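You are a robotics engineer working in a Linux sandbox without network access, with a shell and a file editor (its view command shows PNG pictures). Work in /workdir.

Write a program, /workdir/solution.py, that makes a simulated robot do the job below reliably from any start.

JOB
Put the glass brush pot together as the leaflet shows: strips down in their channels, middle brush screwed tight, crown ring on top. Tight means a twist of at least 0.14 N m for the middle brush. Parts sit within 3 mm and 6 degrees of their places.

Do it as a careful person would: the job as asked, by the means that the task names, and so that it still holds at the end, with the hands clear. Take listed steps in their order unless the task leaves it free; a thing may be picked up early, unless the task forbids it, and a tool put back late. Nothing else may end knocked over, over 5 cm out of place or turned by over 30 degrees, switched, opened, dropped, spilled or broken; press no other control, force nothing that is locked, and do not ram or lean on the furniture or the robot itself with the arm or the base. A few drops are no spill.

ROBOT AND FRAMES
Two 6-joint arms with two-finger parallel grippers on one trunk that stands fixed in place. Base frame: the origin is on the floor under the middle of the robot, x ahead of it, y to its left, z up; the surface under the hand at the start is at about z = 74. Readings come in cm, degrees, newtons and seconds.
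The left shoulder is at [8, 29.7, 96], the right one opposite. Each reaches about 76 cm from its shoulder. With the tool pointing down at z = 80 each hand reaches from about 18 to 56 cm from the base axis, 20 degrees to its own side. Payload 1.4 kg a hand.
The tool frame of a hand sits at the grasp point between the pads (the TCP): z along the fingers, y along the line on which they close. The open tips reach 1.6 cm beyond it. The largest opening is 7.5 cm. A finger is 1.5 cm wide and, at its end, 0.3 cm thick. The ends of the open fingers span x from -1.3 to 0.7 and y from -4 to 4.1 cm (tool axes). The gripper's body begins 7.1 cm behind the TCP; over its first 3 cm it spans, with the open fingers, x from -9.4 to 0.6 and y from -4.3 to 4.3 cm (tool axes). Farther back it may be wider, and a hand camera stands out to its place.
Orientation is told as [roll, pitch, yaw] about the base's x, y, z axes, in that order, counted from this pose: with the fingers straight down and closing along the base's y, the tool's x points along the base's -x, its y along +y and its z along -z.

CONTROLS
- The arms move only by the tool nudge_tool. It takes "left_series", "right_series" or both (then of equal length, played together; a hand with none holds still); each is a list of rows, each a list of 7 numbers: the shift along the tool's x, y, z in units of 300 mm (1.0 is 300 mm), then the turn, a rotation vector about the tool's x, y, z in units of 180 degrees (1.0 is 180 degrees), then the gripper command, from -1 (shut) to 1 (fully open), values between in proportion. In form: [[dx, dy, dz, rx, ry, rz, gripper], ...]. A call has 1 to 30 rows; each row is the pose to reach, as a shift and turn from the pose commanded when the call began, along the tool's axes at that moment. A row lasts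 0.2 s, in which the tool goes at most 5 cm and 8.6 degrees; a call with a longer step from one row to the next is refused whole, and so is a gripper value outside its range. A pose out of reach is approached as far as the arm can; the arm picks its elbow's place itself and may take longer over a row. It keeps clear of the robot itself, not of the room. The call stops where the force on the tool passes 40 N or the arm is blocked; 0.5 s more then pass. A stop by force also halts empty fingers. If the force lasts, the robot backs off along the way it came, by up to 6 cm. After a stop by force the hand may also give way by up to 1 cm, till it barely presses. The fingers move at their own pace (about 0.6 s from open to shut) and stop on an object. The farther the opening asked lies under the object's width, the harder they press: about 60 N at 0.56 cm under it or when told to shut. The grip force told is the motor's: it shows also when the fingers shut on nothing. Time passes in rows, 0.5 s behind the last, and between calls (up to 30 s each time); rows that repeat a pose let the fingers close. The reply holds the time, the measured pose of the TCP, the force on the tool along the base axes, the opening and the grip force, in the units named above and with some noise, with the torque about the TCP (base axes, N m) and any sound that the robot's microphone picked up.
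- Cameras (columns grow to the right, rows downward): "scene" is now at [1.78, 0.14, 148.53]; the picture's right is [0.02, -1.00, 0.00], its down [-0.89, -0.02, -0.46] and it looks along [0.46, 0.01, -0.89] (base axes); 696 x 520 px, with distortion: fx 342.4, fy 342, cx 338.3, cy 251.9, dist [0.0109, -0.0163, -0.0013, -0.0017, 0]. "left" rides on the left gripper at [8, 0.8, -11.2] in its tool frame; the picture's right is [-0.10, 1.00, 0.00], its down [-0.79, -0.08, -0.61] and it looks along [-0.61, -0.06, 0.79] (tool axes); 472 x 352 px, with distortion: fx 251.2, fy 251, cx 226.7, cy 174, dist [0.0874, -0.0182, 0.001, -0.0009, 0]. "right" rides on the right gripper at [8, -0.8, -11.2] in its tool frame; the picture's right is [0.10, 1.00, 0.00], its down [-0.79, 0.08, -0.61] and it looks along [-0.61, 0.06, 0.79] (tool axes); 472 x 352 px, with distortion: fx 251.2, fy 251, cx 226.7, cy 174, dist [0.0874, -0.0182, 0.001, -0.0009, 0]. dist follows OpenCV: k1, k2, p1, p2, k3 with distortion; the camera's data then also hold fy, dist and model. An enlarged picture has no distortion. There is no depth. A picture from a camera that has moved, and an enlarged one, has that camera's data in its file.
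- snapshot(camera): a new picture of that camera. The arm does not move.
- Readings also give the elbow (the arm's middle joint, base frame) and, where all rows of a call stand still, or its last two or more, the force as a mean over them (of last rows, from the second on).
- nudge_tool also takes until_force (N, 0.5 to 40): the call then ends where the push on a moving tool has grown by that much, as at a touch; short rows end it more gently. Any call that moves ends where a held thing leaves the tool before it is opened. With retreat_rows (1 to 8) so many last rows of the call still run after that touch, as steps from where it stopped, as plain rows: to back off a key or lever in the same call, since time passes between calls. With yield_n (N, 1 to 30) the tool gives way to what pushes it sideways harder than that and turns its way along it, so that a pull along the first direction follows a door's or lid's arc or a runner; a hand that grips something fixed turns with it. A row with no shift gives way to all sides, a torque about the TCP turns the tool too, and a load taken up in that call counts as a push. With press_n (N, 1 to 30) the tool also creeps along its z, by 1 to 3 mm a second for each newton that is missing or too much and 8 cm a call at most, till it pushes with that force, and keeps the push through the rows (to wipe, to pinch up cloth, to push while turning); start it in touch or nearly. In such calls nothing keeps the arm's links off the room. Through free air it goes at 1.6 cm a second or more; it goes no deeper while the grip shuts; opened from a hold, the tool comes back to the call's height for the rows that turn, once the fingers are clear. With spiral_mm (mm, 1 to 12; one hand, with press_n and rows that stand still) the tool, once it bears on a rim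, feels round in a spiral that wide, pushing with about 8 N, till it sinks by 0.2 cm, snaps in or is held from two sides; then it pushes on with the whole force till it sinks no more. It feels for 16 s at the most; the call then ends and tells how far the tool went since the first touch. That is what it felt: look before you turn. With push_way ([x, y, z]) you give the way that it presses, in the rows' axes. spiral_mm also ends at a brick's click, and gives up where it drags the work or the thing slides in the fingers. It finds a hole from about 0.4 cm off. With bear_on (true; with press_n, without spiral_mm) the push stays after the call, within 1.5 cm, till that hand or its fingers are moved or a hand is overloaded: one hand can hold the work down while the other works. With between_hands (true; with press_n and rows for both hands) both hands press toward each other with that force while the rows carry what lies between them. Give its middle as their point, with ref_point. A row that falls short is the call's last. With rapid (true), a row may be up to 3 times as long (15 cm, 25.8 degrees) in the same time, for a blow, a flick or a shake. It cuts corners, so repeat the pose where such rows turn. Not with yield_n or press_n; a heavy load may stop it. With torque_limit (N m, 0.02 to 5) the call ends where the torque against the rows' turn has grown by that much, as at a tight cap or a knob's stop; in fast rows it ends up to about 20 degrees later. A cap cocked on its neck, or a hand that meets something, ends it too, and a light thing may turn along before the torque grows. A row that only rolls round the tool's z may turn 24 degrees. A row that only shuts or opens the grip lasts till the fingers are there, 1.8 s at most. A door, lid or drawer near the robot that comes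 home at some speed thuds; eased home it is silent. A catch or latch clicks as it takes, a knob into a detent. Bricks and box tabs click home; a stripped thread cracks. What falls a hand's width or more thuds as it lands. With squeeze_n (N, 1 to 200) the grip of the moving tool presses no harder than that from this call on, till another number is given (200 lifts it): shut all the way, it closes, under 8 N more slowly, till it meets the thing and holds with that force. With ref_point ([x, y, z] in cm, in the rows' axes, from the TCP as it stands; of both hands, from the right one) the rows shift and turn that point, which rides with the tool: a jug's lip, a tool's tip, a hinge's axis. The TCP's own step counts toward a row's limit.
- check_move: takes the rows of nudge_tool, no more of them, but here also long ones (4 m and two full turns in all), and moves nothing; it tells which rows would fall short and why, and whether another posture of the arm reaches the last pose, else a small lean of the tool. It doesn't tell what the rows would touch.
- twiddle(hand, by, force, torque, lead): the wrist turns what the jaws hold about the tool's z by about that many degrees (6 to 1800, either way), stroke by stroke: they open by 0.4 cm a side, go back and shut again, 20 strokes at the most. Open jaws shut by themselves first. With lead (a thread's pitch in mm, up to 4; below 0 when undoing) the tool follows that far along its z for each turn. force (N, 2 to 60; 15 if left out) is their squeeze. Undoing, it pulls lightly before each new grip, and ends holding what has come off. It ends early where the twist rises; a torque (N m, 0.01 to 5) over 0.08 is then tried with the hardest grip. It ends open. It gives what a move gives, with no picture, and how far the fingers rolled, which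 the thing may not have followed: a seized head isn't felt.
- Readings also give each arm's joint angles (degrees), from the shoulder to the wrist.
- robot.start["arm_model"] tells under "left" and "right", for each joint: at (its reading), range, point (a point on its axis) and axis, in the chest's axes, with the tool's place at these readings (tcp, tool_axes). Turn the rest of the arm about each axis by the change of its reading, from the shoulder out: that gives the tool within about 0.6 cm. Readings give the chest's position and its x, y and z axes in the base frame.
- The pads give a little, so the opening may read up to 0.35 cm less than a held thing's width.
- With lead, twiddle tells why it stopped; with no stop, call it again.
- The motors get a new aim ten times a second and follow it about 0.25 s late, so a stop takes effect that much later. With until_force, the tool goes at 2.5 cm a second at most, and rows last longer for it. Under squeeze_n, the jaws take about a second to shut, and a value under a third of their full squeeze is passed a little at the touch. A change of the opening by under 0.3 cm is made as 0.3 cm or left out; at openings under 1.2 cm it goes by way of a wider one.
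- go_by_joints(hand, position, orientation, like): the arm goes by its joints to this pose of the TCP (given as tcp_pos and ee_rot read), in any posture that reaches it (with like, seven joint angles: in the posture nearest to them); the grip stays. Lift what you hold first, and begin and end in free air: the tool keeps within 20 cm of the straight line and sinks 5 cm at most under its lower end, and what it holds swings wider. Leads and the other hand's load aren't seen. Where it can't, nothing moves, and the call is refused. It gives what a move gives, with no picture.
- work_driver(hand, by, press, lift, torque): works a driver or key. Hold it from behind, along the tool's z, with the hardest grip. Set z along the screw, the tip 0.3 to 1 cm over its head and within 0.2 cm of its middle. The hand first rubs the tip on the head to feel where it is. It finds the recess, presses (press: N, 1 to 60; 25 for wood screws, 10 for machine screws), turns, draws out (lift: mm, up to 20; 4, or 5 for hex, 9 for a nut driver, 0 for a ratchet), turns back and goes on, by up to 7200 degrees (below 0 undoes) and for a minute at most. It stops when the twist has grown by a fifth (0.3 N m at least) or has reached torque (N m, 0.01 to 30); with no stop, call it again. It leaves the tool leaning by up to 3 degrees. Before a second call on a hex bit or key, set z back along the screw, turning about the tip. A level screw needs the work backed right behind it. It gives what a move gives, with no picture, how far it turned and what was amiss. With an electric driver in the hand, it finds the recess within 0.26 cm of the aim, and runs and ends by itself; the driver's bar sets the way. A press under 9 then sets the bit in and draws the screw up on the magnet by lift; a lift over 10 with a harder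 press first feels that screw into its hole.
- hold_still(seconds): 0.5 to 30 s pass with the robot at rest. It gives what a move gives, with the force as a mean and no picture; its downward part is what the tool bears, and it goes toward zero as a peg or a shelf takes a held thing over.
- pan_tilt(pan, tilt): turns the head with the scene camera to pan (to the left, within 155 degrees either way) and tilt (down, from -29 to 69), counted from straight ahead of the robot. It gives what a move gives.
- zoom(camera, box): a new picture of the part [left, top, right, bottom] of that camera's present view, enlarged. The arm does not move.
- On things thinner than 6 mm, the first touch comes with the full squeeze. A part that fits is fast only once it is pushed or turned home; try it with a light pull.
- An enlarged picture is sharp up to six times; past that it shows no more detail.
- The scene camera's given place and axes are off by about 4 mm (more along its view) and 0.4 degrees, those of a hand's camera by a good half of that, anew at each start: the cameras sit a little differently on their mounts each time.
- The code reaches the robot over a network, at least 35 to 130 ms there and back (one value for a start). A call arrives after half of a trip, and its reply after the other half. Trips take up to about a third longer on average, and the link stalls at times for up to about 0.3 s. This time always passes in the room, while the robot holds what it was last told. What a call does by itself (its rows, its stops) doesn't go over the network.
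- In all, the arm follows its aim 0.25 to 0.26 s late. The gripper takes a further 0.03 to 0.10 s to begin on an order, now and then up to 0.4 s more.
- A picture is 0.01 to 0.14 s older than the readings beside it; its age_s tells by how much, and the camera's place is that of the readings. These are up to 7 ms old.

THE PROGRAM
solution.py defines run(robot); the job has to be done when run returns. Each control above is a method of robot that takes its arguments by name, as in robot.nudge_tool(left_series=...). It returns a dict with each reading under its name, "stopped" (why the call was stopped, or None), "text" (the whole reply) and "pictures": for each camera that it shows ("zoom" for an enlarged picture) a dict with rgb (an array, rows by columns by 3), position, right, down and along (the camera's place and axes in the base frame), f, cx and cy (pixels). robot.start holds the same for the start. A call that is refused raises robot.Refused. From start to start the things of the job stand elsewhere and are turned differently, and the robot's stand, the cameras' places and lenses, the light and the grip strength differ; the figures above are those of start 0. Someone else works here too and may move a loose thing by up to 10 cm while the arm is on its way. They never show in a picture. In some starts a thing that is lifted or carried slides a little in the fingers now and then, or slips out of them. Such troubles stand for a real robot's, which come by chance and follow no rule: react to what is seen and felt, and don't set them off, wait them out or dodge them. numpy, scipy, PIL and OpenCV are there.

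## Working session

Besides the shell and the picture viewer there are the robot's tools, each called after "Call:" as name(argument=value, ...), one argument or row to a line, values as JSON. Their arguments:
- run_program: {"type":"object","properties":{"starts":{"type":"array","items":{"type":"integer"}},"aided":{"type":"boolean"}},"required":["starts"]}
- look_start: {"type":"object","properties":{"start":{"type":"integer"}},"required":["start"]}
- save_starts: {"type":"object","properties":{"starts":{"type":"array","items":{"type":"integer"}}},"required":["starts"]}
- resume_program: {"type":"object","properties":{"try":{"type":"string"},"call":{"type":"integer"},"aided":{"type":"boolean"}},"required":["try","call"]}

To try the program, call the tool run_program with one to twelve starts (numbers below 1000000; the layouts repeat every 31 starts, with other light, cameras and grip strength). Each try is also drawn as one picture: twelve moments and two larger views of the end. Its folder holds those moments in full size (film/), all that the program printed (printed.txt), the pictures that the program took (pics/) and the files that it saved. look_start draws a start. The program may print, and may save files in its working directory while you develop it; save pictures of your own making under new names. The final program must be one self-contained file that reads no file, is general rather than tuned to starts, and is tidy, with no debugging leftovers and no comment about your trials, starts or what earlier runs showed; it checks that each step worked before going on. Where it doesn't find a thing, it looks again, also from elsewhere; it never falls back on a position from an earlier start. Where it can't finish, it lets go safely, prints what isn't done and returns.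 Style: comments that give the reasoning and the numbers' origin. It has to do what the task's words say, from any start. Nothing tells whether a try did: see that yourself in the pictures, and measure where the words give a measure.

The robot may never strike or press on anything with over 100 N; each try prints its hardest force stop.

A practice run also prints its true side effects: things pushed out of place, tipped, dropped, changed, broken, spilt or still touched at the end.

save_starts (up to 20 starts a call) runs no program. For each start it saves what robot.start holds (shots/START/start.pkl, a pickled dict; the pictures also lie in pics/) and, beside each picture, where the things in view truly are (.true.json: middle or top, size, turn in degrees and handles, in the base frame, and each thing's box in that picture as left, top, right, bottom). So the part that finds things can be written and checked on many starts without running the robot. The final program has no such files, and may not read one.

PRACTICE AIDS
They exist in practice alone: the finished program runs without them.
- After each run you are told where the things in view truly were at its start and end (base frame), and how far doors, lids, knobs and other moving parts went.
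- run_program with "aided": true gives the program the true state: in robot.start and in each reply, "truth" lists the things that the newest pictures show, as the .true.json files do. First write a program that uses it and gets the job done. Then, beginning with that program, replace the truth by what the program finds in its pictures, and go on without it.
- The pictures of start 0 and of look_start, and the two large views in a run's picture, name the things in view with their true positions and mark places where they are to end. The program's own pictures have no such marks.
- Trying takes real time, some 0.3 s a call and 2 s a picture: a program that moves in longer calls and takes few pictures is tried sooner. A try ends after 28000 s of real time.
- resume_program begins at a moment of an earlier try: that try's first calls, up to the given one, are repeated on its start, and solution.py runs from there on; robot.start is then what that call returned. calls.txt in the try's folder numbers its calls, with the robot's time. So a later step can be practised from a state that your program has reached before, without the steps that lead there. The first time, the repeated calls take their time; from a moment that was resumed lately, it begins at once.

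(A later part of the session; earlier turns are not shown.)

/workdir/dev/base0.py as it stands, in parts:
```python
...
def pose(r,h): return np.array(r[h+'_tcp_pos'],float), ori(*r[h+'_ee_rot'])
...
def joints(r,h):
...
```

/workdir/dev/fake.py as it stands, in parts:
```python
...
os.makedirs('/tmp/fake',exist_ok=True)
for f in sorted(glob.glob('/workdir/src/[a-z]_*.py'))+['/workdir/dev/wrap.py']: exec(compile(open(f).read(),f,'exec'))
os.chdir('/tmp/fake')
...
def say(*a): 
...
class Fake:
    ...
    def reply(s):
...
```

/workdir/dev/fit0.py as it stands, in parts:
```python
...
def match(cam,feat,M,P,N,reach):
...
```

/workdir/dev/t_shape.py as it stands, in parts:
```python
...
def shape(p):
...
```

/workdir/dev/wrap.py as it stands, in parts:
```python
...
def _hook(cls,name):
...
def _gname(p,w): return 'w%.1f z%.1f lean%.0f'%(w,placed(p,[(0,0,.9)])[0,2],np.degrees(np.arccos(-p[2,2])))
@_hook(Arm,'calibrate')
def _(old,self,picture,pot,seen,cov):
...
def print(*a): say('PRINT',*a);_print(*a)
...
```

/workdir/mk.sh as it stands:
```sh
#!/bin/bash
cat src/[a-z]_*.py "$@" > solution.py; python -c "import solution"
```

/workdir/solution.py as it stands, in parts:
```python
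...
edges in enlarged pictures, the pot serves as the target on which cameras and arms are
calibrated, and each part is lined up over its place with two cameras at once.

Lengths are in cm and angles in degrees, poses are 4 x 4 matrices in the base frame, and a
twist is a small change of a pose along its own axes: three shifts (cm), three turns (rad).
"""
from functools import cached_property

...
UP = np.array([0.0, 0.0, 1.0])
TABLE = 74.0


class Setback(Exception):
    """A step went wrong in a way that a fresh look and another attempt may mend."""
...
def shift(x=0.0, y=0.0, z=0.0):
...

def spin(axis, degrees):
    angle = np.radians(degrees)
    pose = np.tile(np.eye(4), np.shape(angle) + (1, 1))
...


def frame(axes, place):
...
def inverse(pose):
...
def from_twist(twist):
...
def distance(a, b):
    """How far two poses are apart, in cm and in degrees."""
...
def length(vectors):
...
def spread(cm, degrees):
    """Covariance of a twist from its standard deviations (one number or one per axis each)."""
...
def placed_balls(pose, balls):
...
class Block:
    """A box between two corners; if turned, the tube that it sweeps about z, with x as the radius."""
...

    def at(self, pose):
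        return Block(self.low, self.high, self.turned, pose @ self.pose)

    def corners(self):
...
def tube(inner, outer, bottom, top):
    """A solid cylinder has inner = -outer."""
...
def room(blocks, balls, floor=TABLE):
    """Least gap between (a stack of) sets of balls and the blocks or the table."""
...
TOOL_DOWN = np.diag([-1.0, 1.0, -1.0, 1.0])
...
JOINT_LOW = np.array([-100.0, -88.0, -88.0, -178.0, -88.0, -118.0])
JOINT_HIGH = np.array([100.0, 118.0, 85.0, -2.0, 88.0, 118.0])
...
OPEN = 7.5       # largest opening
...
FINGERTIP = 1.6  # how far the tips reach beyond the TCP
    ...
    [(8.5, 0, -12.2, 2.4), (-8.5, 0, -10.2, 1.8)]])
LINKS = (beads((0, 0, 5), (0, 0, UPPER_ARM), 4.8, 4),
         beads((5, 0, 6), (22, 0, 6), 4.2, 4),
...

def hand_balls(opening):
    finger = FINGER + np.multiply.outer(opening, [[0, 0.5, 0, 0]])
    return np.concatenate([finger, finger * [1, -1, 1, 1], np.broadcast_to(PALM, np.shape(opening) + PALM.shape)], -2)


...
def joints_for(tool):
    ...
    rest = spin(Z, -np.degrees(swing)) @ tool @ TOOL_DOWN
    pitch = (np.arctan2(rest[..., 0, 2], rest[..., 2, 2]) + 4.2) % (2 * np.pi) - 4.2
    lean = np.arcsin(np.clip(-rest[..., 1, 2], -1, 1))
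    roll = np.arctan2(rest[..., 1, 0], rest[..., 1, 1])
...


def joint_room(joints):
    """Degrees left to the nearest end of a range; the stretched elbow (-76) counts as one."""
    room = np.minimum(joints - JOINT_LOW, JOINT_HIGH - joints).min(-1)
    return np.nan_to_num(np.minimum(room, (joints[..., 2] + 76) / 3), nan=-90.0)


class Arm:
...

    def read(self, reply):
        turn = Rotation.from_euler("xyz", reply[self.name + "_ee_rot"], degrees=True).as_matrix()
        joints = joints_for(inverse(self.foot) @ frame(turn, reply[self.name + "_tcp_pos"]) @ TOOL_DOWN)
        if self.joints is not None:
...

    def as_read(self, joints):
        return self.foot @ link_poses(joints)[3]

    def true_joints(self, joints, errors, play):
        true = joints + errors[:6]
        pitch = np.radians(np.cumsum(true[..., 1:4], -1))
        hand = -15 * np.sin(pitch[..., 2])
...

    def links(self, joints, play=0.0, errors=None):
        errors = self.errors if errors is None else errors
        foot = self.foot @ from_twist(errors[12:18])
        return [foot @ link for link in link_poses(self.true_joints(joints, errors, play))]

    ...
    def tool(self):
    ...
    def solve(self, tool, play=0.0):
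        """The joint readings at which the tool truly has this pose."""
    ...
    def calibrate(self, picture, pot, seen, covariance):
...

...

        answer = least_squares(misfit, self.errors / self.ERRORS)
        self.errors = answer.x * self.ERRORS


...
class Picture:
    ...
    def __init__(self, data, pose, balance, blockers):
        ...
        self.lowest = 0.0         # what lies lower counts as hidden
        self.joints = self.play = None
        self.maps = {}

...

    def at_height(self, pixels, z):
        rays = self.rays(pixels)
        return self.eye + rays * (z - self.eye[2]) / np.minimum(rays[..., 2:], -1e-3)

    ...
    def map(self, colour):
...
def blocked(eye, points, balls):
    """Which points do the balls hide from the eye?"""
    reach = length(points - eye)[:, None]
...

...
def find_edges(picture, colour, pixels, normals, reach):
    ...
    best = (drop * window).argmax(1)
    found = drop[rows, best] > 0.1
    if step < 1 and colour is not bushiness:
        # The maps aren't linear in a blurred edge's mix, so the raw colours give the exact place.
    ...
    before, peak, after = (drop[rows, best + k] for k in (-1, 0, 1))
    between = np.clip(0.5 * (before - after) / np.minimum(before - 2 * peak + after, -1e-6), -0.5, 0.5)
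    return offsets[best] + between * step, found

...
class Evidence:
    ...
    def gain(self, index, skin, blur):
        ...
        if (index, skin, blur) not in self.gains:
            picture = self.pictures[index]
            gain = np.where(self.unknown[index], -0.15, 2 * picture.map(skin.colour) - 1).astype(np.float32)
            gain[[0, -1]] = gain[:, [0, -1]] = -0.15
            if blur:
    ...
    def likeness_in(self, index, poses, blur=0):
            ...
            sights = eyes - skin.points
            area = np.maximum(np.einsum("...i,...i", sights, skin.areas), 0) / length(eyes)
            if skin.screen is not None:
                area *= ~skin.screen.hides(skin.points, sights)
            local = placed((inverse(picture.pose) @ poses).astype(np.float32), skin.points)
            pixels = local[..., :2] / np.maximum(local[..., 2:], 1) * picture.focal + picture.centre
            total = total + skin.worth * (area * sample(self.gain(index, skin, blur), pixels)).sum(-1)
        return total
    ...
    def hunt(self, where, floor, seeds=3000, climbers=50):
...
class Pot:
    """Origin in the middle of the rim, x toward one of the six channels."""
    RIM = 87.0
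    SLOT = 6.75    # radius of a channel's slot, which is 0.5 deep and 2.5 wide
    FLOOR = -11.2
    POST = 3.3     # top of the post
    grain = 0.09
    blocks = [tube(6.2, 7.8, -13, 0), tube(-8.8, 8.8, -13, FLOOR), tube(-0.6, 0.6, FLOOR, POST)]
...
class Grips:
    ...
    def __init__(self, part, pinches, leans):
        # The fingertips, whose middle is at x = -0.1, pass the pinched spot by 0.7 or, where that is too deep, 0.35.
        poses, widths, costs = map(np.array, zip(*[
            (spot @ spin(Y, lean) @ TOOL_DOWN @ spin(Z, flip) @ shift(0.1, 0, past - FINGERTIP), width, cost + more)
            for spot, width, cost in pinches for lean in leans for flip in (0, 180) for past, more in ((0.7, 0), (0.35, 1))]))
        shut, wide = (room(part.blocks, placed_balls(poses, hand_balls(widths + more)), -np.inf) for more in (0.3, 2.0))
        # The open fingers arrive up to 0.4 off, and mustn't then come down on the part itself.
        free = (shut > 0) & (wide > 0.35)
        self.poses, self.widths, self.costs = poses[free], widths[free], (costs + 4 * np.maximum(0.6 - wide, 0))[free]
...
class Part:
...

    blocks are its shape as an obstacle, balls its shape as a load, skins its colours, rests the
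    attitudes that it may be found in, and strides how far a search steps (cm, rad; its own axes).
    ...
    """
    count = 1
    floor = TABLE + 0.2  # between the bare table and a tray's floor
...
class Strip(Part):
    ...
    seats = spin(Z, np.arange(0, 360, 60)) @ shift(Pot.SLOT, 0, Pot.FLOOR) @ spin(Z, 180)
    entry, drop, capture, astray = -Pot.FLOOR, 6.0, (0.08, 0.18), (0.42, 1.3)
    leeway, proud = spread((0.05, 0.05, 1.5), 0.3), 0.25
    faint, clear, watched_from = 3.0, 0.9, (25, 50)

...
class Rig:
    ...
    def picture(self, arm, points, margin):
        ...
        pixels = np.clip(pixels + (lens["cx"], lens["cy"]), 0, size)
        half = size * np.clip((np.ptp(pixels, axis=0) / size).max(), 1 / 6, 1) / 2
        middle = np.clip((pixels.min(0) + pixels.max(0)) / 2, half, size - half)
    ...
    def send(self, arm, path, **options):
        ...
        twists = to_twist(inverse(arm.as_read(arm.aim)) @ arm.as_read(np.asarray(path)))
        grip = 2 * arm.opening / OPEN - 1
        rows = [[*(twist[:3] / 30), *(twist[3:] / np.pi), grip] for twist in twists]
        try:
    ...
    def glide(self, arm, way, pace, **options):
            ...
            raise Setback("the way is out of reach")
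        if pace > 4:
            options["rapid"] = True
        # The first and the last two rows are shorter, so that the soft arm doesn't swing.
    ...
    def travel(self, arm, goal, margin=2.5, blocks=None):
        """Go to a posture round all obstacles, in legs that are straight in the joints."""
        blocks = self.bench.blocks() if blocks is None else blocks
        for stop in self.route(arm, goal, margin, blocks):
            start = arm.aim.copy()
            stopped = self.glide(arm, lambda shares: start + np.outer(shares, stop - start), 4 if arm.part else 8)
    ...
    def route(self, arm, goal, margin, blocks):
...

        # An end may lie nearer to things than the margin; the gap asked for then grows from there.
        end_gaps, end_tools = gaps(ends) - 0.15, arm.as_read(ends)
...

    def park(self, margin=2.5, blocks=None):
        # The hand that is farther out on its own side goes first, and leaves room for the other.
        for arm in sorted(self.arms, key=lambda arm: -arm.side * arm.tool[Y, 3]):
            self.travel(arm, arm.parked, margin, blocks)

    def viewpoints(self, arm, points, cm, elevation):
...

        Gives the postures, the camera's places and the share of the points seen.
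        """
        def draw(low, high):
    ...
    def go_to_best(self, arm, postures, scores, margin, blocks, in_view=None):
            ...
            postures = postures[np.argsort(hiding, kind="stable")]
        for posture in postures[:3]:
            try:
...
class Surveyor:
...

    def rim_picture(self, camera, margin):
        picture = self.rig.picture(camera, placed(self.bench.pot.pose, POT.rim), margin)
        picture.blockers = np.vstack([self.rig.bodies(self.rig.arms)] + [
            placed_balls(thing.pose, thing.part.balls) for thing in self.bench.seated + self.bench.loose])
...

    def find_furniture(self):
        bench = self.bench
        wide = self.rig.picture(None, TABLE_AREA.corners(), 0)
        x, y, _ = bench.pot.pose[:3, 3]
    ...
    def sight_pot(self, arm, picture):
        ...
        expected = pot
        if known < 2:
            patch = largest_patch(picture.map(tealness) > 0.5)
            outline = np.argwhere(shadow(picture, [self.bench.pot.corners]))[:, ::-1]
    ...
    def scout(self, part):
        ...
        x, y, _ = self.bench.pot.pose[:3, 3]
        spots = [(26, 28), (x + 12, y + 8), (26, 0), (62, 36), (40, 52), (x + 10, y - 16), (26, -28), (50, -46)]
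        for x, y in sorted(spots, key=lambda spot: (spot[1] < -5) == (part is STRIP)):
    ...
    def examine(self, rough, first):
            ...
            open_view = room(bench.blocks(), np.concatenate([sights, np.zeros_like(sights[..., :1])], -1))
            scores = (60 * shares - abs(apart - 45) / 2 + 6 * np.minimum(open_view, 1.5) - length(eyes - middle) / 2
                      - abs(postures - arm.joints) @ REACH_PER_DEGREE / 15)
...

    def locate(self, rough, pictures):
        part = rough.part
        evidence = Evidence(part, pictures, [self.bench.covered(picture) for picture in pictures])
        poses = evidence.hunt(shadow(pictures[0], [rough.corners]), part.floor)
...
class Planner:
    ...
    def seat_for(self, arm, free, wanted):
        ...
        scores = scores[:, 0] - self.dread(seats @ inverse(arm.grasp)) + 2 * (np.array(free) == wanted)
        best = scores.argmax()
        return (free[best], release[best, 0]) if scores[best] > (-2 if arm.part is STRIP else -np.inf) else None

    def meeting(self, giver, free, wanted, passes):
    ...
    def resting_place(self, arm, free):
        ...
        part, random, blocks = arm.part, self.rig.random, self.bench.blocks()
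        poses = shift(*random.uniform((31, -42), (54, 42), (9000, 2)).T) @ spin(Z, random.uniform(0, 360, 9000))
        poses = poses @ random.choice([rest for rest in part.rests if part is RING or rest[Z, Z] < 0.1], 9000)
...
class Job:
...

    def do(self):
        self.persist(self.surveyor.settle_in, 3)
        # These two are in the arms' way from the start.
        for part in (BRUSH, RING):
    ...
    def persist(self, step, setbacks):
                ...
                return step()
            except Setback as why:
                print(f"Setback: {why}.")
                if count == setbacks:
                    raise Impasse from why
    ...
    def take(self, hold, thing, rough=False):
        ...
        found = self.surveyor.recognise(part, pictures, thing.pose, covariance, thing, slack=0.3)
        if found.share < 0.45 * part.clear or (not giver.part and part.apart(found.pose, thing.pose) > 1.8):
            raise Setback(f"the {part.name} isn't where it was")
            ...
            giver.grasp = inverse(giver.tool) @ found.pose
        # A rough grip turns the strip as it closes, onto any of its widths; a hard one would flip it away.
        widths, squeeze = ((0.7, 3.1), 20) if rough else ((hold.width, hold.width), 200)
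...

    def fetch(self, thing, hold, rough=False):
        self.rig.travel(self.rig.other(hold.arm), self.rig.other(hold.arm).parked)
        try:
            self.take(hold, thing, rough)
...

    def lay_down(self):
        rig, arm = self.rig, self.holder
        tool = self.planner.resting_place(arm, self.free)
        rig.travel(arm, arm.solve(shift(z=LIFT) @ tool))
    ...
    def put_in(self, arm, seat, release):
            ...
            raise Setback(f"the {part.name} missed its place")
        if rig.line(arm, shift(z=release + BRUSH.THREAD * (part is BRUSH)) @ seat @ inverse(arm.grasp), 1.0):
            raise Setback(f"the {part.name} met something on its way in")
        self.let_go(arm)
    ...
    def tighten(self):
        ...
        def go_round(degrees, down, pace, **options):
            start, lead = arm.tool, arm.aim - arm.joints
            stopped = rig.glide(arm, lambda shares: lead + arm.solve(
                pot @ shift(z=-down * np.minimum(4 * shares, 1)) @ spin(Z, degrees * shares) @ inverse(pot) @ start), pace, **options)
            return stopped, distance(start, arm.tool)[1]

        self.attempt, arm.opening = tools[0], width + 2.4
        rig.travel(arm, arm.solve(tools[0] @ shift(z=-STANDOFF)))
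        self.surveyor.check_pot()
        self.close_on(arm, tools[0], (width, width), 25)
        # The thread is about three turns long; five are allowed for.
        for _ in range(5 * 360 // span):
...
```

```bash
cd /workdir && cp -r src src_bak4 && awk 'length>120 {print FILENAME":"FNR": "length": "$0}' src/*.py | cut -c1-175; grep -n "\.force\|\.torque\|in_view\|\.merit\|\.count\b\|\.tried\|\.seen\|\.covariance" src/*.py | cut -c1-140
```

```text
src/c_vision.py:380: 126:             return poses @ from_twist(0.3 * size * self.random.multivariate_normal(np.zeros(6), covariance, poses.shape[:-2]))
src/d_parts.py:58: 126:             for spot, width, cost in pinches for lean in leans for flip in (0, 180) for past, more in ((0.7, 0), (0.35, 1))]))
src/d_parts.py:83: 130:             yield spin(Z, roll) @ shift(edge - depth, (met.min() + met.max()) / 2, z), np.ptp(met), cost + np.ptp(met) - 2 * depth
src/d_parts.py:267: 121: STRIP_TRAY = Tray([Block((x - 1.6, y - 0.6, 0.4), (x + 1.6, y + 0.6, 4.4)) for x in (-6.9, 0, 6.9) for y in (-3.7, 7.8)])
src/e_rig.py:125: 121:         steps = np.r_[1 / 3, 2 / 3, np.ones(max(int(20 * max(cm.max(), degrees.max() / 2) / pace) - 1, 0)), 2 / 3, 1 / 3]
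src/f_survey.py:18: 129:     count, labels, stats, _ = cv2.connectedComponentsWithStats(cv2.morphologyEx(np.uint8(mask), cv2.MORPH_OPEN, np.ones((3, 3))))
src/f_survey.py:73: 124:         """Where the head sees the pot, if this share of its rim is near its known pose. A hidden rim tells of no change."""
src/f_survey.py:79: 121:         """Hands and parts hide more of the rim than their models say; a pot that is elsewhere gives next to no match."""
src/f_survey.py:108: 122:             for pose in Evidence(tray, [picture], [unknown]).hunt(shadow(picture, [side.corners()]), TABLE, 1500, 20)[:1]:
src/f_survey.py:109: 128:                 bench.furniture.append(Thing(tray, fit(tray, [picture], pose, spread((1, 1, 0.02), (0.05, 0.05, 3)), 0.8).pose))
src/f_survey.py:196: 126:             rig.go_to_best(arm, postures, 40 * shares - length(eyes[:, :2] - (x, y)), 2.0, self.bench.blocks() + [UNEXPLORED])
src/g_plan.py:78: 124:         blocks = self.bench.blocks(loose=False) + [tube(-1.6, 1.6, Pot.FLOOR, 4.2).at(self.bench.pot.pose)] * (part is RING)
src/g_plan.py:108: 122:         """all_places for the free seats, if a strip may go from hand to hand so many times first, at four points each."""
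src/g_plan.py:148: 124:         """Scores and poses (start, middle, end) of random strokes by which shut fingers push a strip to a handier place."""
src/g_plan.py:157: 127:         tools = shift(*tips.T) @ spin(Z, outward + turns) @ spin(Y, -slants) @ spin(Z, rolls) @ TOOL_DOWN @ shift(z=-FINGERTIP)
src/g_plan.py:174: 121:         free = (gaps > 0.2) & (left > min(room(blocks, balls, 0), 0) - 0.1) & (abs(ways[live] @ thing.pose[:3, Z]) < 0.7)
src/g_plan.py:198: 124:         scores = (self.onward(taker, part, free, passes - 1) + 2 * (np.array(free) == wanted)[:, None]).max(0) - grips.costs
src/h_job.py:22: 126:         self.undone = ["strips down in their channels", "middle brush on its post", "middle brush tight", "crown ring on top"]
src/h_job.py:169: 121:         """Pass the held part from hand to hand till it is held fit for a seat; tell that seat and the release height."""
src/h_job.py:278: 134:                 pot @ shift(z=-down * np.minimum(4 * shares, 1)) @ spin(Z, degrees * shares) @ inverse(pot) @ start), pace, **options)
src/h_job.py:303: 121:         if not any(thing.part is BRUSH and thing.pose[Z, 3] < Pot.RIM + Pot.FLOOR + 0.25 for thing in self.bench.seated):
src/b_arm.py:119:        self.force = np.array(reply[self.name + "_contact_force"])
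src/b_arm.py:120:        self.torque = np.array(reply[self.name + "_wrist_torque"])
src/c_vision.py:224:        self.pose, self.covariance, self.seen, self.counts = pose, covariance, seen, met
src/c_vision.py:225:        self.tried, self.count, self.share = tried.sum(), met.sum(), met.sum() / max(tried.sum(), 1)
src/c_vision.py:285:        if best is None or found.share * found.count > best.share * best.count:
src/c_vision.py:287:        if best.share >= good and best.count >= 40:
src/c_vision.py:395:            found.likeness = np.mean([self.likeness_in(index, seen[None]) for index, seen in enumerate(found.seen)])
src/c_vision.py:396:            found.merit = found.likeness + 0.2 * found.share * found.count / len(self.pictures)
src/c_vision.py:397:        return max(fits, key=lambda found: found.merit)
src/e_rig.py:255:    def go_to_best(self, arm, postures, scores, margin, blocks, in_view=None):
src/e_rig.py:259:        if in_view is not None:
src/e_rig.py:260:            hiding = [blocked(self.head[:3, 3], in_view, balls + [0, 0, 0, 0.5]).any() for balls in arm.balls(postures)]
src/f_survey.py:76:        return pot if found.tried < 150 else found.pose if found.share > share else None
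src/f_survey.py:152:        if found.share < 0.65 or found.count < 100:
src/f_survey.py:154:        arm.calibrate(picture, pot, found.pose, found.covariance)
src/f_survey.py:165:                    self.gather(other, other.count, None, wide, side)
src/f_survey.py:241:            pose = best.seen[1]
src/f_survey.py:337:        for index, seat in enumerate(bench.pot.pose @ part.seats[:part.count]):
src/f_survey.py:340:            if found.share < 0.6 * part.clear or found.count < 15:
src/h_job.py:118:            self.surveyor.update(part, min(len(self.free), part.count))
src/h_job.py:188:        for _ in range(3 * part.count + 2):
```

```bash
cd /workdir && cat > /tmp/e.py <<'E'
from dev.ed import *
# ---- a
sub('a','''calibrated, and each part is lined up over its place with two cameras at once.

''','''calibrated, and each part is lined up over its place with two cameras at once.

The file builds up from geometry, the arms and vision to the parts' models, the Rig (moving),
the Surveyor (finding), the Planner (choosing grips) and the Job (the leaflet's steps).

''')
sub('a',"TABLE = 74.0\n","TABLE = 74.0  # height of its top, as the task gives it\n")
sub('a','''def spin(axis, degrees):
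''','''def spin(axis, degrees):
''')
sub('a','''    def at(self, pose):
        return Block''','''    def at(self, pose):
        return Block''')
# ---- b
sub('b','''        self.force = np.array(reply[self.name + "_contact_force"])
        self.torque = np.array(reply[self.name + "_wrist_torque"])
''','')
sub('b','''    def read(self, reply):
''','''    def read(self, reply):
        """The tool's pose is read to 0.1 mm, which tells the joints more finely than their own readings do."""
''')
sub('b','''    def as_read(self, joints):
''','''    def as_read(self, joints):
        """The tool's pose as the robot would tell it, and takes its commands."""
''')
sub('b','''        true = joints + errors[:6]
        pitch =''','''        """The joint angles once their zeros, sag and play are allowed for."""
        true = joints + errors[:6]
        # The levers of gravity; the hand's weight acts about 15 cm beyond the wrist.
        pitch =''')
sub('b','''    def links(self, joints, play=0.0, errors=None):
''','''    def links(self, joints, play=0.0, errors=None):
        """The true poses of upper arm, forearm, wrist and tool."""
''')
sub('b','''def hand_balls(opening):
    finger''','''def hand_balls(opening):
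    finger''')
sub('b','''LINKS = (beads''','''# Upper arm, forearm and wrist, each in its own frame.
LINKS = (beads''')
sub('b','''    room = np.minimum(joints - JOINT_LOW, JOINT_HIGH - joints).min(-1)
    return np.nan_to_num(np.minimum(room, (joints''','''    left = np.minimum(joints - JOINT_LOW, JOINT_HIGH - joints).min(-1)
    return np.nan_to_num(np.minimum(left, (joints''')
sub('b','''    pitch = (np.arctan2(rest[..., 0, 2], rest[..., 2, 2]) + 4.2) % (2 * np.pi) - 4.2
''','''    # The hand's pitch is told from -240 to 120 degrees, which is where the joints can take it.
    pitch = (np.arctan2(rest[..., 0, 2], rest[..., 2, 2]) + 4.2) % (2 * np.pi) - 4.2
''')
sub('b','''        answer = least_squares(misfit, self.errors / self.ERRORS)
        self.errors = answer.x * self.ERRORS
''','''        self.errors = least_squares(misfit, self.errors / self.ERRORS).x * self.ERRORS
''')
# ---- c
sub('c','''    between = np.clip(0.5 * (before - after) / np.minimum(before - 2 * peak + after, -1e-6), -0.5, 0.5)
    return offsets[best] + between * step, found''','''    vertex = np.clip(0.5 * (before - after) / np.minimum(before - 2 * peak + after, -1e-6), -0.5, 0.5)
    return offsets[best] + vertex * step, found''')
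sub('c','''            return poses @ from_twist(0.3 * size * self.random.multivariate_normal(np.zeros(6), covariance, poses.shape[:-2]))
''','''            twists = self.random.multivariate_normal(np.zeros(6), covariance, poses.shape[:-2])
            return poses @ from_twist(0.3 * size * twists)
''')
sub('c','''            area = np.maximum(np.einsum("...i,...i", sights, skin.areas), 0) / length(eyes)
            if skin.screen is not None:
                area *= ~''','''            facing = np.maximum(np.einsum("...i,...i", sights, skin.areas), 0) / length(eyes)
            if skin.screen is not None:
                facing *= ~''')
sub('c',"skin.worth * (area * sample","skin.worth * (facing * sample")
sub('c','''        self.tried, self.count, self.share = tried.sum(), met.sum(), met.sum() / max(tried.sum(), 1)
''','''        self.tried, self.count, self.share = tried.sum(), met.sum(), met.sum() / max(tried.sum(), 1)
        self.likeness = 0.0  # of its colours; Evidence fills it in
''')
sub('c','''            found.merit = found.likeness + 0.2 * found.share * found.count / len(self.pictures)
        return max(fits, key=lambda found: found.merit)''','''        # Five edge points, about a cm of outline, weigh as much as a square cm of colour.
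        return max(fits, key=lambda found: found.likeness + 0.2 * found.share * found.count / len(self.pictures))''')
sub('c','''        self.joints = self.play = None
''','''        self.joints = self.play = None  # of the arm that carries the camera
''')
sub('c','''    def at_height(self, pixels, z):
''','''    def at_height(self, pixels, z):
        """Where the pixels' sight lines come down to that height."""
''')
sub('c','''            picture = self.pictures[index]
            gain = np.where(''','''            picture = self.pictures[index]
            # What can't be seen counts a little against a pose, or parts would be found in hiding.
            gain = np.where(''')
sub('c','''    found = drop[rows, best] > 0.1
''','''    found = drop[rows, best] > 0.1  # well above the pictures' grain
''')
sub('c','''    """Which points do the balls hide from the eye?"""''','''    """Which points do the balls hide from the eye? Those of the camera's own housing don't count."""''')
# ---- d
sub('d','''        poses, widths, costs = map(np.array, zip(*[
            (spot @ spin(Y, lean) @ TOOL_DOWN @ spin(Z, flip) @ shift(0.1, 0, past - FINGERTIP), width, cost + more)
            for spot, width, cost in pinches for lean in leans for flip in (0, 180) for past, more in ((0.7, 0), (0.35, 1))]))
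        shut, wide = (room(part.blocks, placed_balls(poses, hand_balls(widths + more)), -np.inf) for more in (0.3, 2.0))
''','''        poses, widths, costs = map(np.array, zip(*[
            (spot @ spin(Y, lean) @ TOOL_DOWN @ spin(Z, flip) @ shift(0.1, 0, past - FINGERTIP), width, cost + more)
            for spot, width, cost in pinches for lean in leans for flip in (0, 180)
            for past, more in ((0.7, 0), (0.35, 1))]))
        shut, wide = (room(part.blocks, placed_balls(poses, hand_balls(widths + more)), -np.inf) for more in (0.3, 2.0))
''')
sub('d','''            yield spin(Z, roll) @ shift(edge - depth, (met.min() + met.max()) / 2, z), np.ptp(met), cost + np.ptp(met) - 2 * depth
''','''            middle, width = (met.min() + met.max()) / 2, np.ptp(met)
            yield spin(Z, roll) @ shift(edge - depth, middle, z), width, cost + width - 2 * depth
''')
cut('d','''    blocks are its shape as an obstacle''','''    count = 1''','''    Shape and looks:
      blocks, balls  its shape as an obstacle, and as a load
      skins          its colours
      rests          the attitudes that it may be found in
      strides        how far a search for it steps (cm and rad, along its own axes)
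      faint          a likeness under this (square cm) is no sign of it
      clear          the share of its outline that a clear view bears out
    Putting it in:
      seats          its places in the pot's frame
      entry, drop    how far above a seat it meets the pot, and may be let go
      capture        how far aside (x, y) it may be and is still led in by its chamfers
      astray         so far aside, it has gone past its place
      watched_from   the elevations from which it is best seen going in
      leeway, proud  the spread in which it is looked for in a seat, and how far it may stand out
    """
''')
sub('d','''STRIP_TRAY = Tray([Block((x - 1.6, y - 0.6, 0.4), (x + 1.6, y + 0.6, 4.4)) for x in (-6.9, 0, 6.9) for y in (-3.7, 7.8)])
''','''# One tray has three pairs of holders for strips, the other a peg for the middle brush.
STRIP_TRAY = Tray([Block((x - 1.6, y - 0.6, 0.4), (x + 1.6, y + 0.6, 4.4))
                   for x in (-6.9, 0, 6.9) for y in (-3.7, 7.8)])
''')
sub('d','''    RIM = 87.0
    SLOT = 6.75    # radius of a channel's slot, which is 0.5 deep and 2.5 wide
    FLOOR = -11.2
    POST = 3.3     # top of the post
''','''    RIM = TABLE + 13.0
    SLOT = 6.75    # radius of a channel's slot, which is 0.5 deep and 2.5 wide
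    FLOOR = -11.2  # on which strips and brush come to stand
    POST = 3.3     # top of the post
    KNOB = 4.2     # top of the middle brush, once it is in
''')
sub('d','''    entry, drop, capture, astray = -Pot.FLOOR, 6.0, (0.08, 0.18), (0.42, 1.3)
    leeway, proud = spread((0.05, 0.05, 1.5), 0.3), 0.25
''','''    # The blade's tip is tapered to 0.18 by 1.7; half of what that leaves in the slot is kept in reserve.
    entry, drop, capture, astray = -Pot.FLOOR, 6.0, (0.08, 0.18), (0.42, 1.3)
    leeway, proud = spread((0.05, 0.05, 1.5), 0.3), 0.25  # the task allows 0.3
''')
# ---- e
sub('e','''        steps = np.r_[1 / 3, 2 / 3, np.ones(max(int(20 * max(cm.max(), degrees.max() / 2) / pace) - 1, 0)), 2 / 3, 1 / 3]
''','''        rows = int(len(cm) * max(cm.max(), degrees.max() / 2) / pace)
        steps = np.r_[1 / 3, 2 / 3, np.ones(max(rows - 1, 0)), 2 / 3, 1 / 3]
''')
sub('e','''        if pace > 4:
            options''','''        # A plain row goes 5 cm and 8.6 degrees at most.
        if pace > 4:
            options''')
sub('e','''    def park(self, margin=2.5, blocks=None):
        # The hand that is farther out on its own side goes first, and leaves room for the other.
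        for arm in sorted(self.arms, key=lambda arm: -arm.side * arm.tool[Y, 3]):
            self.travel(arm, arm.parked, margin, blocks)
''','''    def park(self, blocks=None):
        """The hand that is farther out on its own side goes first, and leaves room for the other."""
        for arm in sorted(self.arms, key=lambda arm: -arm.side * arm.tool[Y, 3]):
            self.travel(arm, arm.parked, blocks=blocks)
''')
sub('e','''margin, blocks, in_view=None):
        """Go to the best posture that is in the clear and leaves the head its view of some points."""''','''margin, blocks):
        """Go to the best of the postures that is in the clear and has a free way to it."""''')
cut('e',"        if in_view is not None:","        for posture in postures[:3]:","")
sub('e','''        """Go to a posture round all obstacles, in legs that are straight in the joints."""''','''        """Go to a posture round all obstacles, in legs that are straight in the joints.

        The margin is for what the soft arm sags, swings and cuts off its corners. A load goes at half the pace.
        """''')
sub('e','''        half = size * np.clip(''','''        # Enlarged more than six times, a picture shows no more.
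        half = size * np.clip(''')
sub('e','''        grip = 2 * arm.opening / OPEN - 1
''','''        # Rows count in units of 30 cm and half a turn.
        grip = 2 * arm.opening / OPEN - 1
''')
sub('e','''        Gives the postures, the camera's places and the share of the points seen.
        """''','''        cm and elevation are the ranges to look from. Gives the postures, the camera's places and
        the share of the points seen.
        """''')
sub('e','''        # An end may lie nearer''','''        # An end may lie nearer''')
# ---- f
sub('f','''    count, labels, stats, _ = cv2.connectedComponentsWithStats(cv2.morphologyEx(np.uint8(mask), cv2.MORPH_OPEN, np.ones((3, 3))))
''','''    """The pixels (column, row) of a mask's largest piece."""
    solid = cv2.morphologyEx(np.uint8(mask), cv2.MORPH_OPEN, np.ones((3, 3)))
    count, labels, stats, _ = cv2.connectedComponentsWithStats(solid)
''')
sub('f','''        """Where the head sees the pot, if this share of its rim is near its known pose. A hidden rim tells of no change."""
        pot = self.bench.pot.pose
        found = fit(POT, [self.rim_picture(None, 2.0)], pot, spread((0.3, 0.3, 0.01), (0.02, 0.02, 3)), 0.5)
        return pot if found.tried < 150 else found.pose if found.share > share else None
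''','''        """Where the head sees the pot; None unless this share of its rim is near its known pose."""
        pot = self.bench.pot.pose
        found = fit(POT, [self.rim_picture(None, 2.0)], pot, spread((0.3, 0.3, 0.01), (0.02, 0.02, 3)), 0.5)
        # With most of its 396 edge points hidden, the rim tells of no change.
        if found.tried < 150:
            return pot
        return found.pose if found.share > share else None
''')
sub('f','''        """Hands and parts hide more of the rim than their models say; a pot that is elsewhere gives next to no match."""
''','''        """Make sure that nobody has moved the pot."""
        # Hands and parts hide more of the rim than their models say; a pot that is elsewhere matches next to nowhere.
''')
sub('f','''            for pose in Evidence(tray, [picture], [unknown]).hunt(shadow(picture, [side.corners()]), TABLE, 1500, 20)[:1]:
                bench.furniture.append(Thing(tray, fit(tray, [picture], pose, spread((1, 1, 0.02), (0.05, 0.05, 3)), 0.8).pose))
''','''            poses = Evidence(tray, [picture], [unknown]).hunt(shadow(picture, [side.corners()]), TABLE, 1500, 20)
            level = spread((1, 1, 0.02), (0.05, 0.05, 3))
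            bench.furniture += [Thing(tray, fit(tray, [picture], pose, level, 0.8).pose) for pose in poses[:1]]
''')
sub('f','''    def find_furniture(self):
''','''    def find_furniture(self):
        """What the arms must keep clear of: the leaflet behind the pot, a tray on either side of it, and a cloth."""
''')
sub('f','''            rig.go_to_best(arm, postures, 40 * shares - length(eyes[:, :2] - (x, y)), 2.0, self.bench.blocks() + [UNEXPLORED])
''','''            scores = 40 * shares - length(eyes[:, :2] - (x, y))
            rig.go_to_best(arm, postures, scores, 2.0, self.bench.blocks() + [UNEXPLORED])
''')
sub('f','''        spots = [(26, 28)''','''        # Patches that together cover the table along the plate, behind the pot, and toward its far corners.
        spots = [(26, 28)''')
sub('f','''    def rim_picture(self, camera, margin):
''','''    def rim_picture(self, camera, margin):
        """A picture of the pot's rim, in which the parts count as hiding it too."""
''')
sub('f','''    def locate(self, rough, pictures):
''','''    def locate(self, rough, pictures):
        """The fit that all the pictures bear out best, near the rough pose; None if it is no such part."""
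''')
sub('f','''        if known < 2:
            patch''','''        # An arm that isn't calibrated yet is some degrees off, so the pot's colour has to point the way.
        if known < 2:
            patch''')
sub('f','''            scores = (60 * shares - abs(apart''','''            # All of it in view, 45 degrees off the earlier sights, past the other things, close by, and soon reached.
            scores = (60 * shares - abs(apart''')
# ---- g
sub('g','''        blocks = self.bench.blocks(loose=False) + [tube(-1.6, 1.6, Pot.FLOOR, 4.2).at(self.bench.pot.pose)] * (part is RING)
''','''        blocks = self.bench.blocks(loose=False)
        if part is RING:
            blocks.append(tube(-1.6, 1.6, Pot.FLOOR, Pot.KNOB).at(self.bench.pot.pose))
''')
sub('g','''        """all_places for the free seats, if a strip may go from hand to hand so many times first, at four points each."""''',
'''        """all_places for the free seats, if a strip may change hands so many times first, at four points each."""''')
sub('g','''        """Scores and poses (start, middle, end) of random strokes by which shut fingers push a strip to a handier place."""''',
'''        """Scores and poses (start, middle, end) of random strokes by which shut fingers push a strip to a handy place."""''')
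sub('g','''        tools = shift(*tips.T) @ spin(Z, outward + turns) @ spin(Y, -slants) @ spin(Z, rolls) @ TOOL_DOWN @ shift(z=-FINGERTIP)
''','''        attitudes = spin(Z, outward + turns) @ spin(Y, -slants) @ spin(Z, rolls) @ TOOL_DOWN
        tools = shift(*tips.T) @ attitudes @ shift(z=-FINGERTIP)
''')
sub('g','''        free = (gaps > 0.2) & (left > min(room(blocks, balls, 0), 0) - 0.1) & (abs(ways[live] @ thing.pose[:3, Z]) < 0.7)
''','''        # The strip mustn't be pushed into anything, nor along its own length.
        free = (gaps > 0.2) & (left > min(room(blocks, balls, 0), 0) - 0.1)
        free &= abs(ways[live] @ thing.pose[:3, Z]) < 0.7
''')
sub('g','''        scores = (self.onward(taker, part, free, passes - 1) + 2 * (np.array(free) == wanted)[:, None]).max(0) - grips.costs
''','''        scores = self.onward(taker, part, free, passes - 1) + 2 * (np.array(free) == wanted)[:, None]
        scores = scores.max(0) - grips.costs
        # The two hands need room for each other as the one comes and the other goes.
''')
sub('g','''        best = scores.argmax()
        return (free[best]''','''        best = scores.argmax()
        # A strip that is held poorly for all seats is better passed on.
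        return (free[best]''')
sub('g','''        poses = shift(*random.uniform((31, -42), (54, 42), (9000, 2)).T)''','''        # Anywhere in the band that the head sees and the hands reach from above.
        poses = shift(*random.uniform((31, -42), (54, 42), (9000, 2)).T)''')
# ---- h
sub('h','''        self.undone = ["strips down in their channels", "middle brush on its post", "middle brush tight", "crown ring on top"]
''','''        self.undone = ["strips down in their channels", "middle brush on its post", "middle brush tight",
                       "crown ring on top"]
''')
sub('h','''        """Pass the held part from hand to hand till it is held fit for a seat; tell that seat and the release height."""''',
'''        """Pass a strip from hand to hand till it is held fit for a seat; tell that seat and the release height."""''')
sub('h','''            start, lead = arm.tool, arm.aim - arm.joints
            stopped = rig.glide(arm, lambda shares: lead + arm.solve(
                pot @ shift(z=-down * np.minimum(4 * shares, 1)) @ spin(Z, degrees * shares) @ inverse(pot) @ start), pace, **options)
            return stopped, distance(start, arm.tool)[1]
''','''            start, lead = arm.tool, arm.aim - arm.joints

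            def way(shares):
                screw = shift(z=-down * np.minimum(4 * shares, 1)) @ spin(Z, degrees * shares)
                return lead + arm.solve(pot @ screw @ inverse(pot) @ start)

            return rig.glide(arm, way, pace, **options), distance(start, arm.tool)[1]
''')
sub('h','''        if not any(thing.part is BRUSH and thing.pose[Z, 3] < Pot.RIM + Pot.FLOOR + 0.25 for thing in self.bench.seated):
''','''        heights = [thing.pose[Z, 3] - Pot.RIM - Pot.FLOOR for thing in self.bench.seated if thing.part is BRUSH]
        if not heights or heights[0] > 0.25:
''')
sub('h','''            except Setback as why:
                print(f"Setback: {why}.")
                if count == setbacks:''','''            # A picture that shows next to nothing may also leave a fit without a solution.
            except (Setback, np.linalg.LinAlgError) as why:
                print(f"Setback: {why}.")
                if count == setbacks:''')
sub('h','''    def do(self):
''','''    def do(self):
        """Each step is allowed a few setbacks for every part that it handles."""
''')
sub('h','''    def fetch(self, thing, hold, rough=False):
''','''    def fetch(self, thing, hold, rough=False):
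        """Take a loose thing and lift it. If that fails, it may have shifted, and is searched for anew."""
''')
sub('h','''    def lay_down(self):
''','''    def lay_down(self):
        """Put the held part on the table, where it can be picked up with a better grip."""
''')
sub('h','''        if found.share < 0.45 * part.clear or''','''        # The hand's way in was planned for the old pose, and holds for less than 2 cm about it.
        if found.share < 0.45 * part.clear or''')
sub('h','''        # A rough grip turns the strip as it closes, onto any of its widths; a hard one would flip it away.''','''        # A rough grip turns the strip onto any of its widths as it closes; a full squeeze would flip it away.''')
sub('h','''            raise Setback(f"the {part.name} met something on its way in")''','''            raise Setback(f"the {part.name} met something on its way in")''')
sub('h','''        if rig.line(arm, shift(z=release + BRUSH.THREAD * (part is BRUSH)) @ seat @ inverse(arm.grasp), 1.0):
''','''        height = release + (BRUSH.THREAD if part is BRUSH else 0)
        if rig.line(arm, shift(z=height) @ seat @ inverse(arm.grasp), 1.0):
''')
sub('h','''        self.close_on(arm, tools[0], (width, width), 25)
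''','''        # 25 N on the knob's 3 cm carry well over the twist that is needed.
        self.close_on(arm, tools[0], (width, width), 25)
''')
# ---- wrapper
sub('dev/wrap.py','''@_hook(Arm,'calibrate')''','''@_hook(Arm,'read')
def _(old,self,reply):
    old(self,reply);self.force=np.array(reply[self.name+'_contact_force']);self.torque=np.array(reply[self.name+'_wrist_torque'])
@_hook(Arm,'calibrate')''')
E
./py /tmp/e.py; awk 'length>120 {print FILENAME":"FNR": "length": "$0}' src/*.py | cut -c1-175; ./mk.sh; ./py -c "
exec(open('solution.py').read());print(len(POT.edges[0]))"; grep -n "park(" src/*.py dev/fake.py; grep -n merit dev/*.py | cut -c1-80 | head
```

```text
src/g_plan.py:150: 122:         """Scores and poses (start, middle, end) of random strokes by which shut fingers push a strip to a handy place."""
372
src/e_rig.py:235:    def park(self, blocks=None):
src/f_survey.py:37:        rig.park(blocks=[PLATE, MAST, UNEXPLORED])
src/f_survey.py:171:                self.rig.park()
src/f_survey.py:345:        rig.park()
dev/fake.py:45:Surveyor.update=lambda self,part,count:self.rig.park()
dev/fake.py:62:    self.rig.park();return [i for i,s in enumerate(self.bench.pot.pose@part.seats[:part.count]) if not any(t.part is part and length(t.pose[:3,3]-s[:3,3])<1 for t in self.bench.seated)]
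dev/fake.py:78:    job.rig.park(blocks=[PLATE,MAST,UNEXPLORED]);return job
dev/fake.py:42:    def __init__(s,p): s.pose=p;s.seen=[p,p];s.share=1;s.likeness
dev/t_loc2.py:15:        print(r,e['part'],d,'tilt',np.degrees(np.arccos(f.pose[
```

```bash
cd /workdir && cat > /tmp/e.py <<'E'
from dev.ed import *
sub('b','''"""The tool's pose is read to 0.1 mm, which tells the joints more finely than their own readings do."""''','''"""Take in a reply. The joints are worked out from the tool's pose, so that the two agree exactly."""''')
sub('f',"its 396 edge","its 372 edge")
sub('g','''"""Scores and poses (start, middle, end) of random strokes by which shut fingers push a strip to a handy place."""''','''"""Scores and poses (start, middle, end) of random strokes by which shut fingers push a strip into reach."""''')
E
./py /tmp/e.py; cat > dev/variants.py <<'E'

_V=np.random.default_rng().random(3)
_lean=np.degrees(np.arccos(-RING.grips.poses[:,2,2]))
if _V[0]<0.7: RING.grips.costs=RING.grips.costs+8*(_lean<(35 if _V[0]<0.2 else 45))
if _V[2]<0.4: BRUSH.grips.costs=BRUSH.grips.costs+12*(BRUSH.grips.widths<4)
_once=[]
@_hook(Job,'get_ready')
def _(old,self,wanted):
    if self.holder.part is RING and _V[1]<0.5 and not _once:
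        _once.append(1);say('VARIANT ring laid down');return None
    return old(self,wanted)
E
./mk.sh dev/wrap.py dev/variants.py; time ./py dev/fake.py 019_start31 | tail
```

```text
[301 t392 c50] RESULT 019_start31 8
real	0m51.031s
user	0m39.582s
sys	0m12.969s
```

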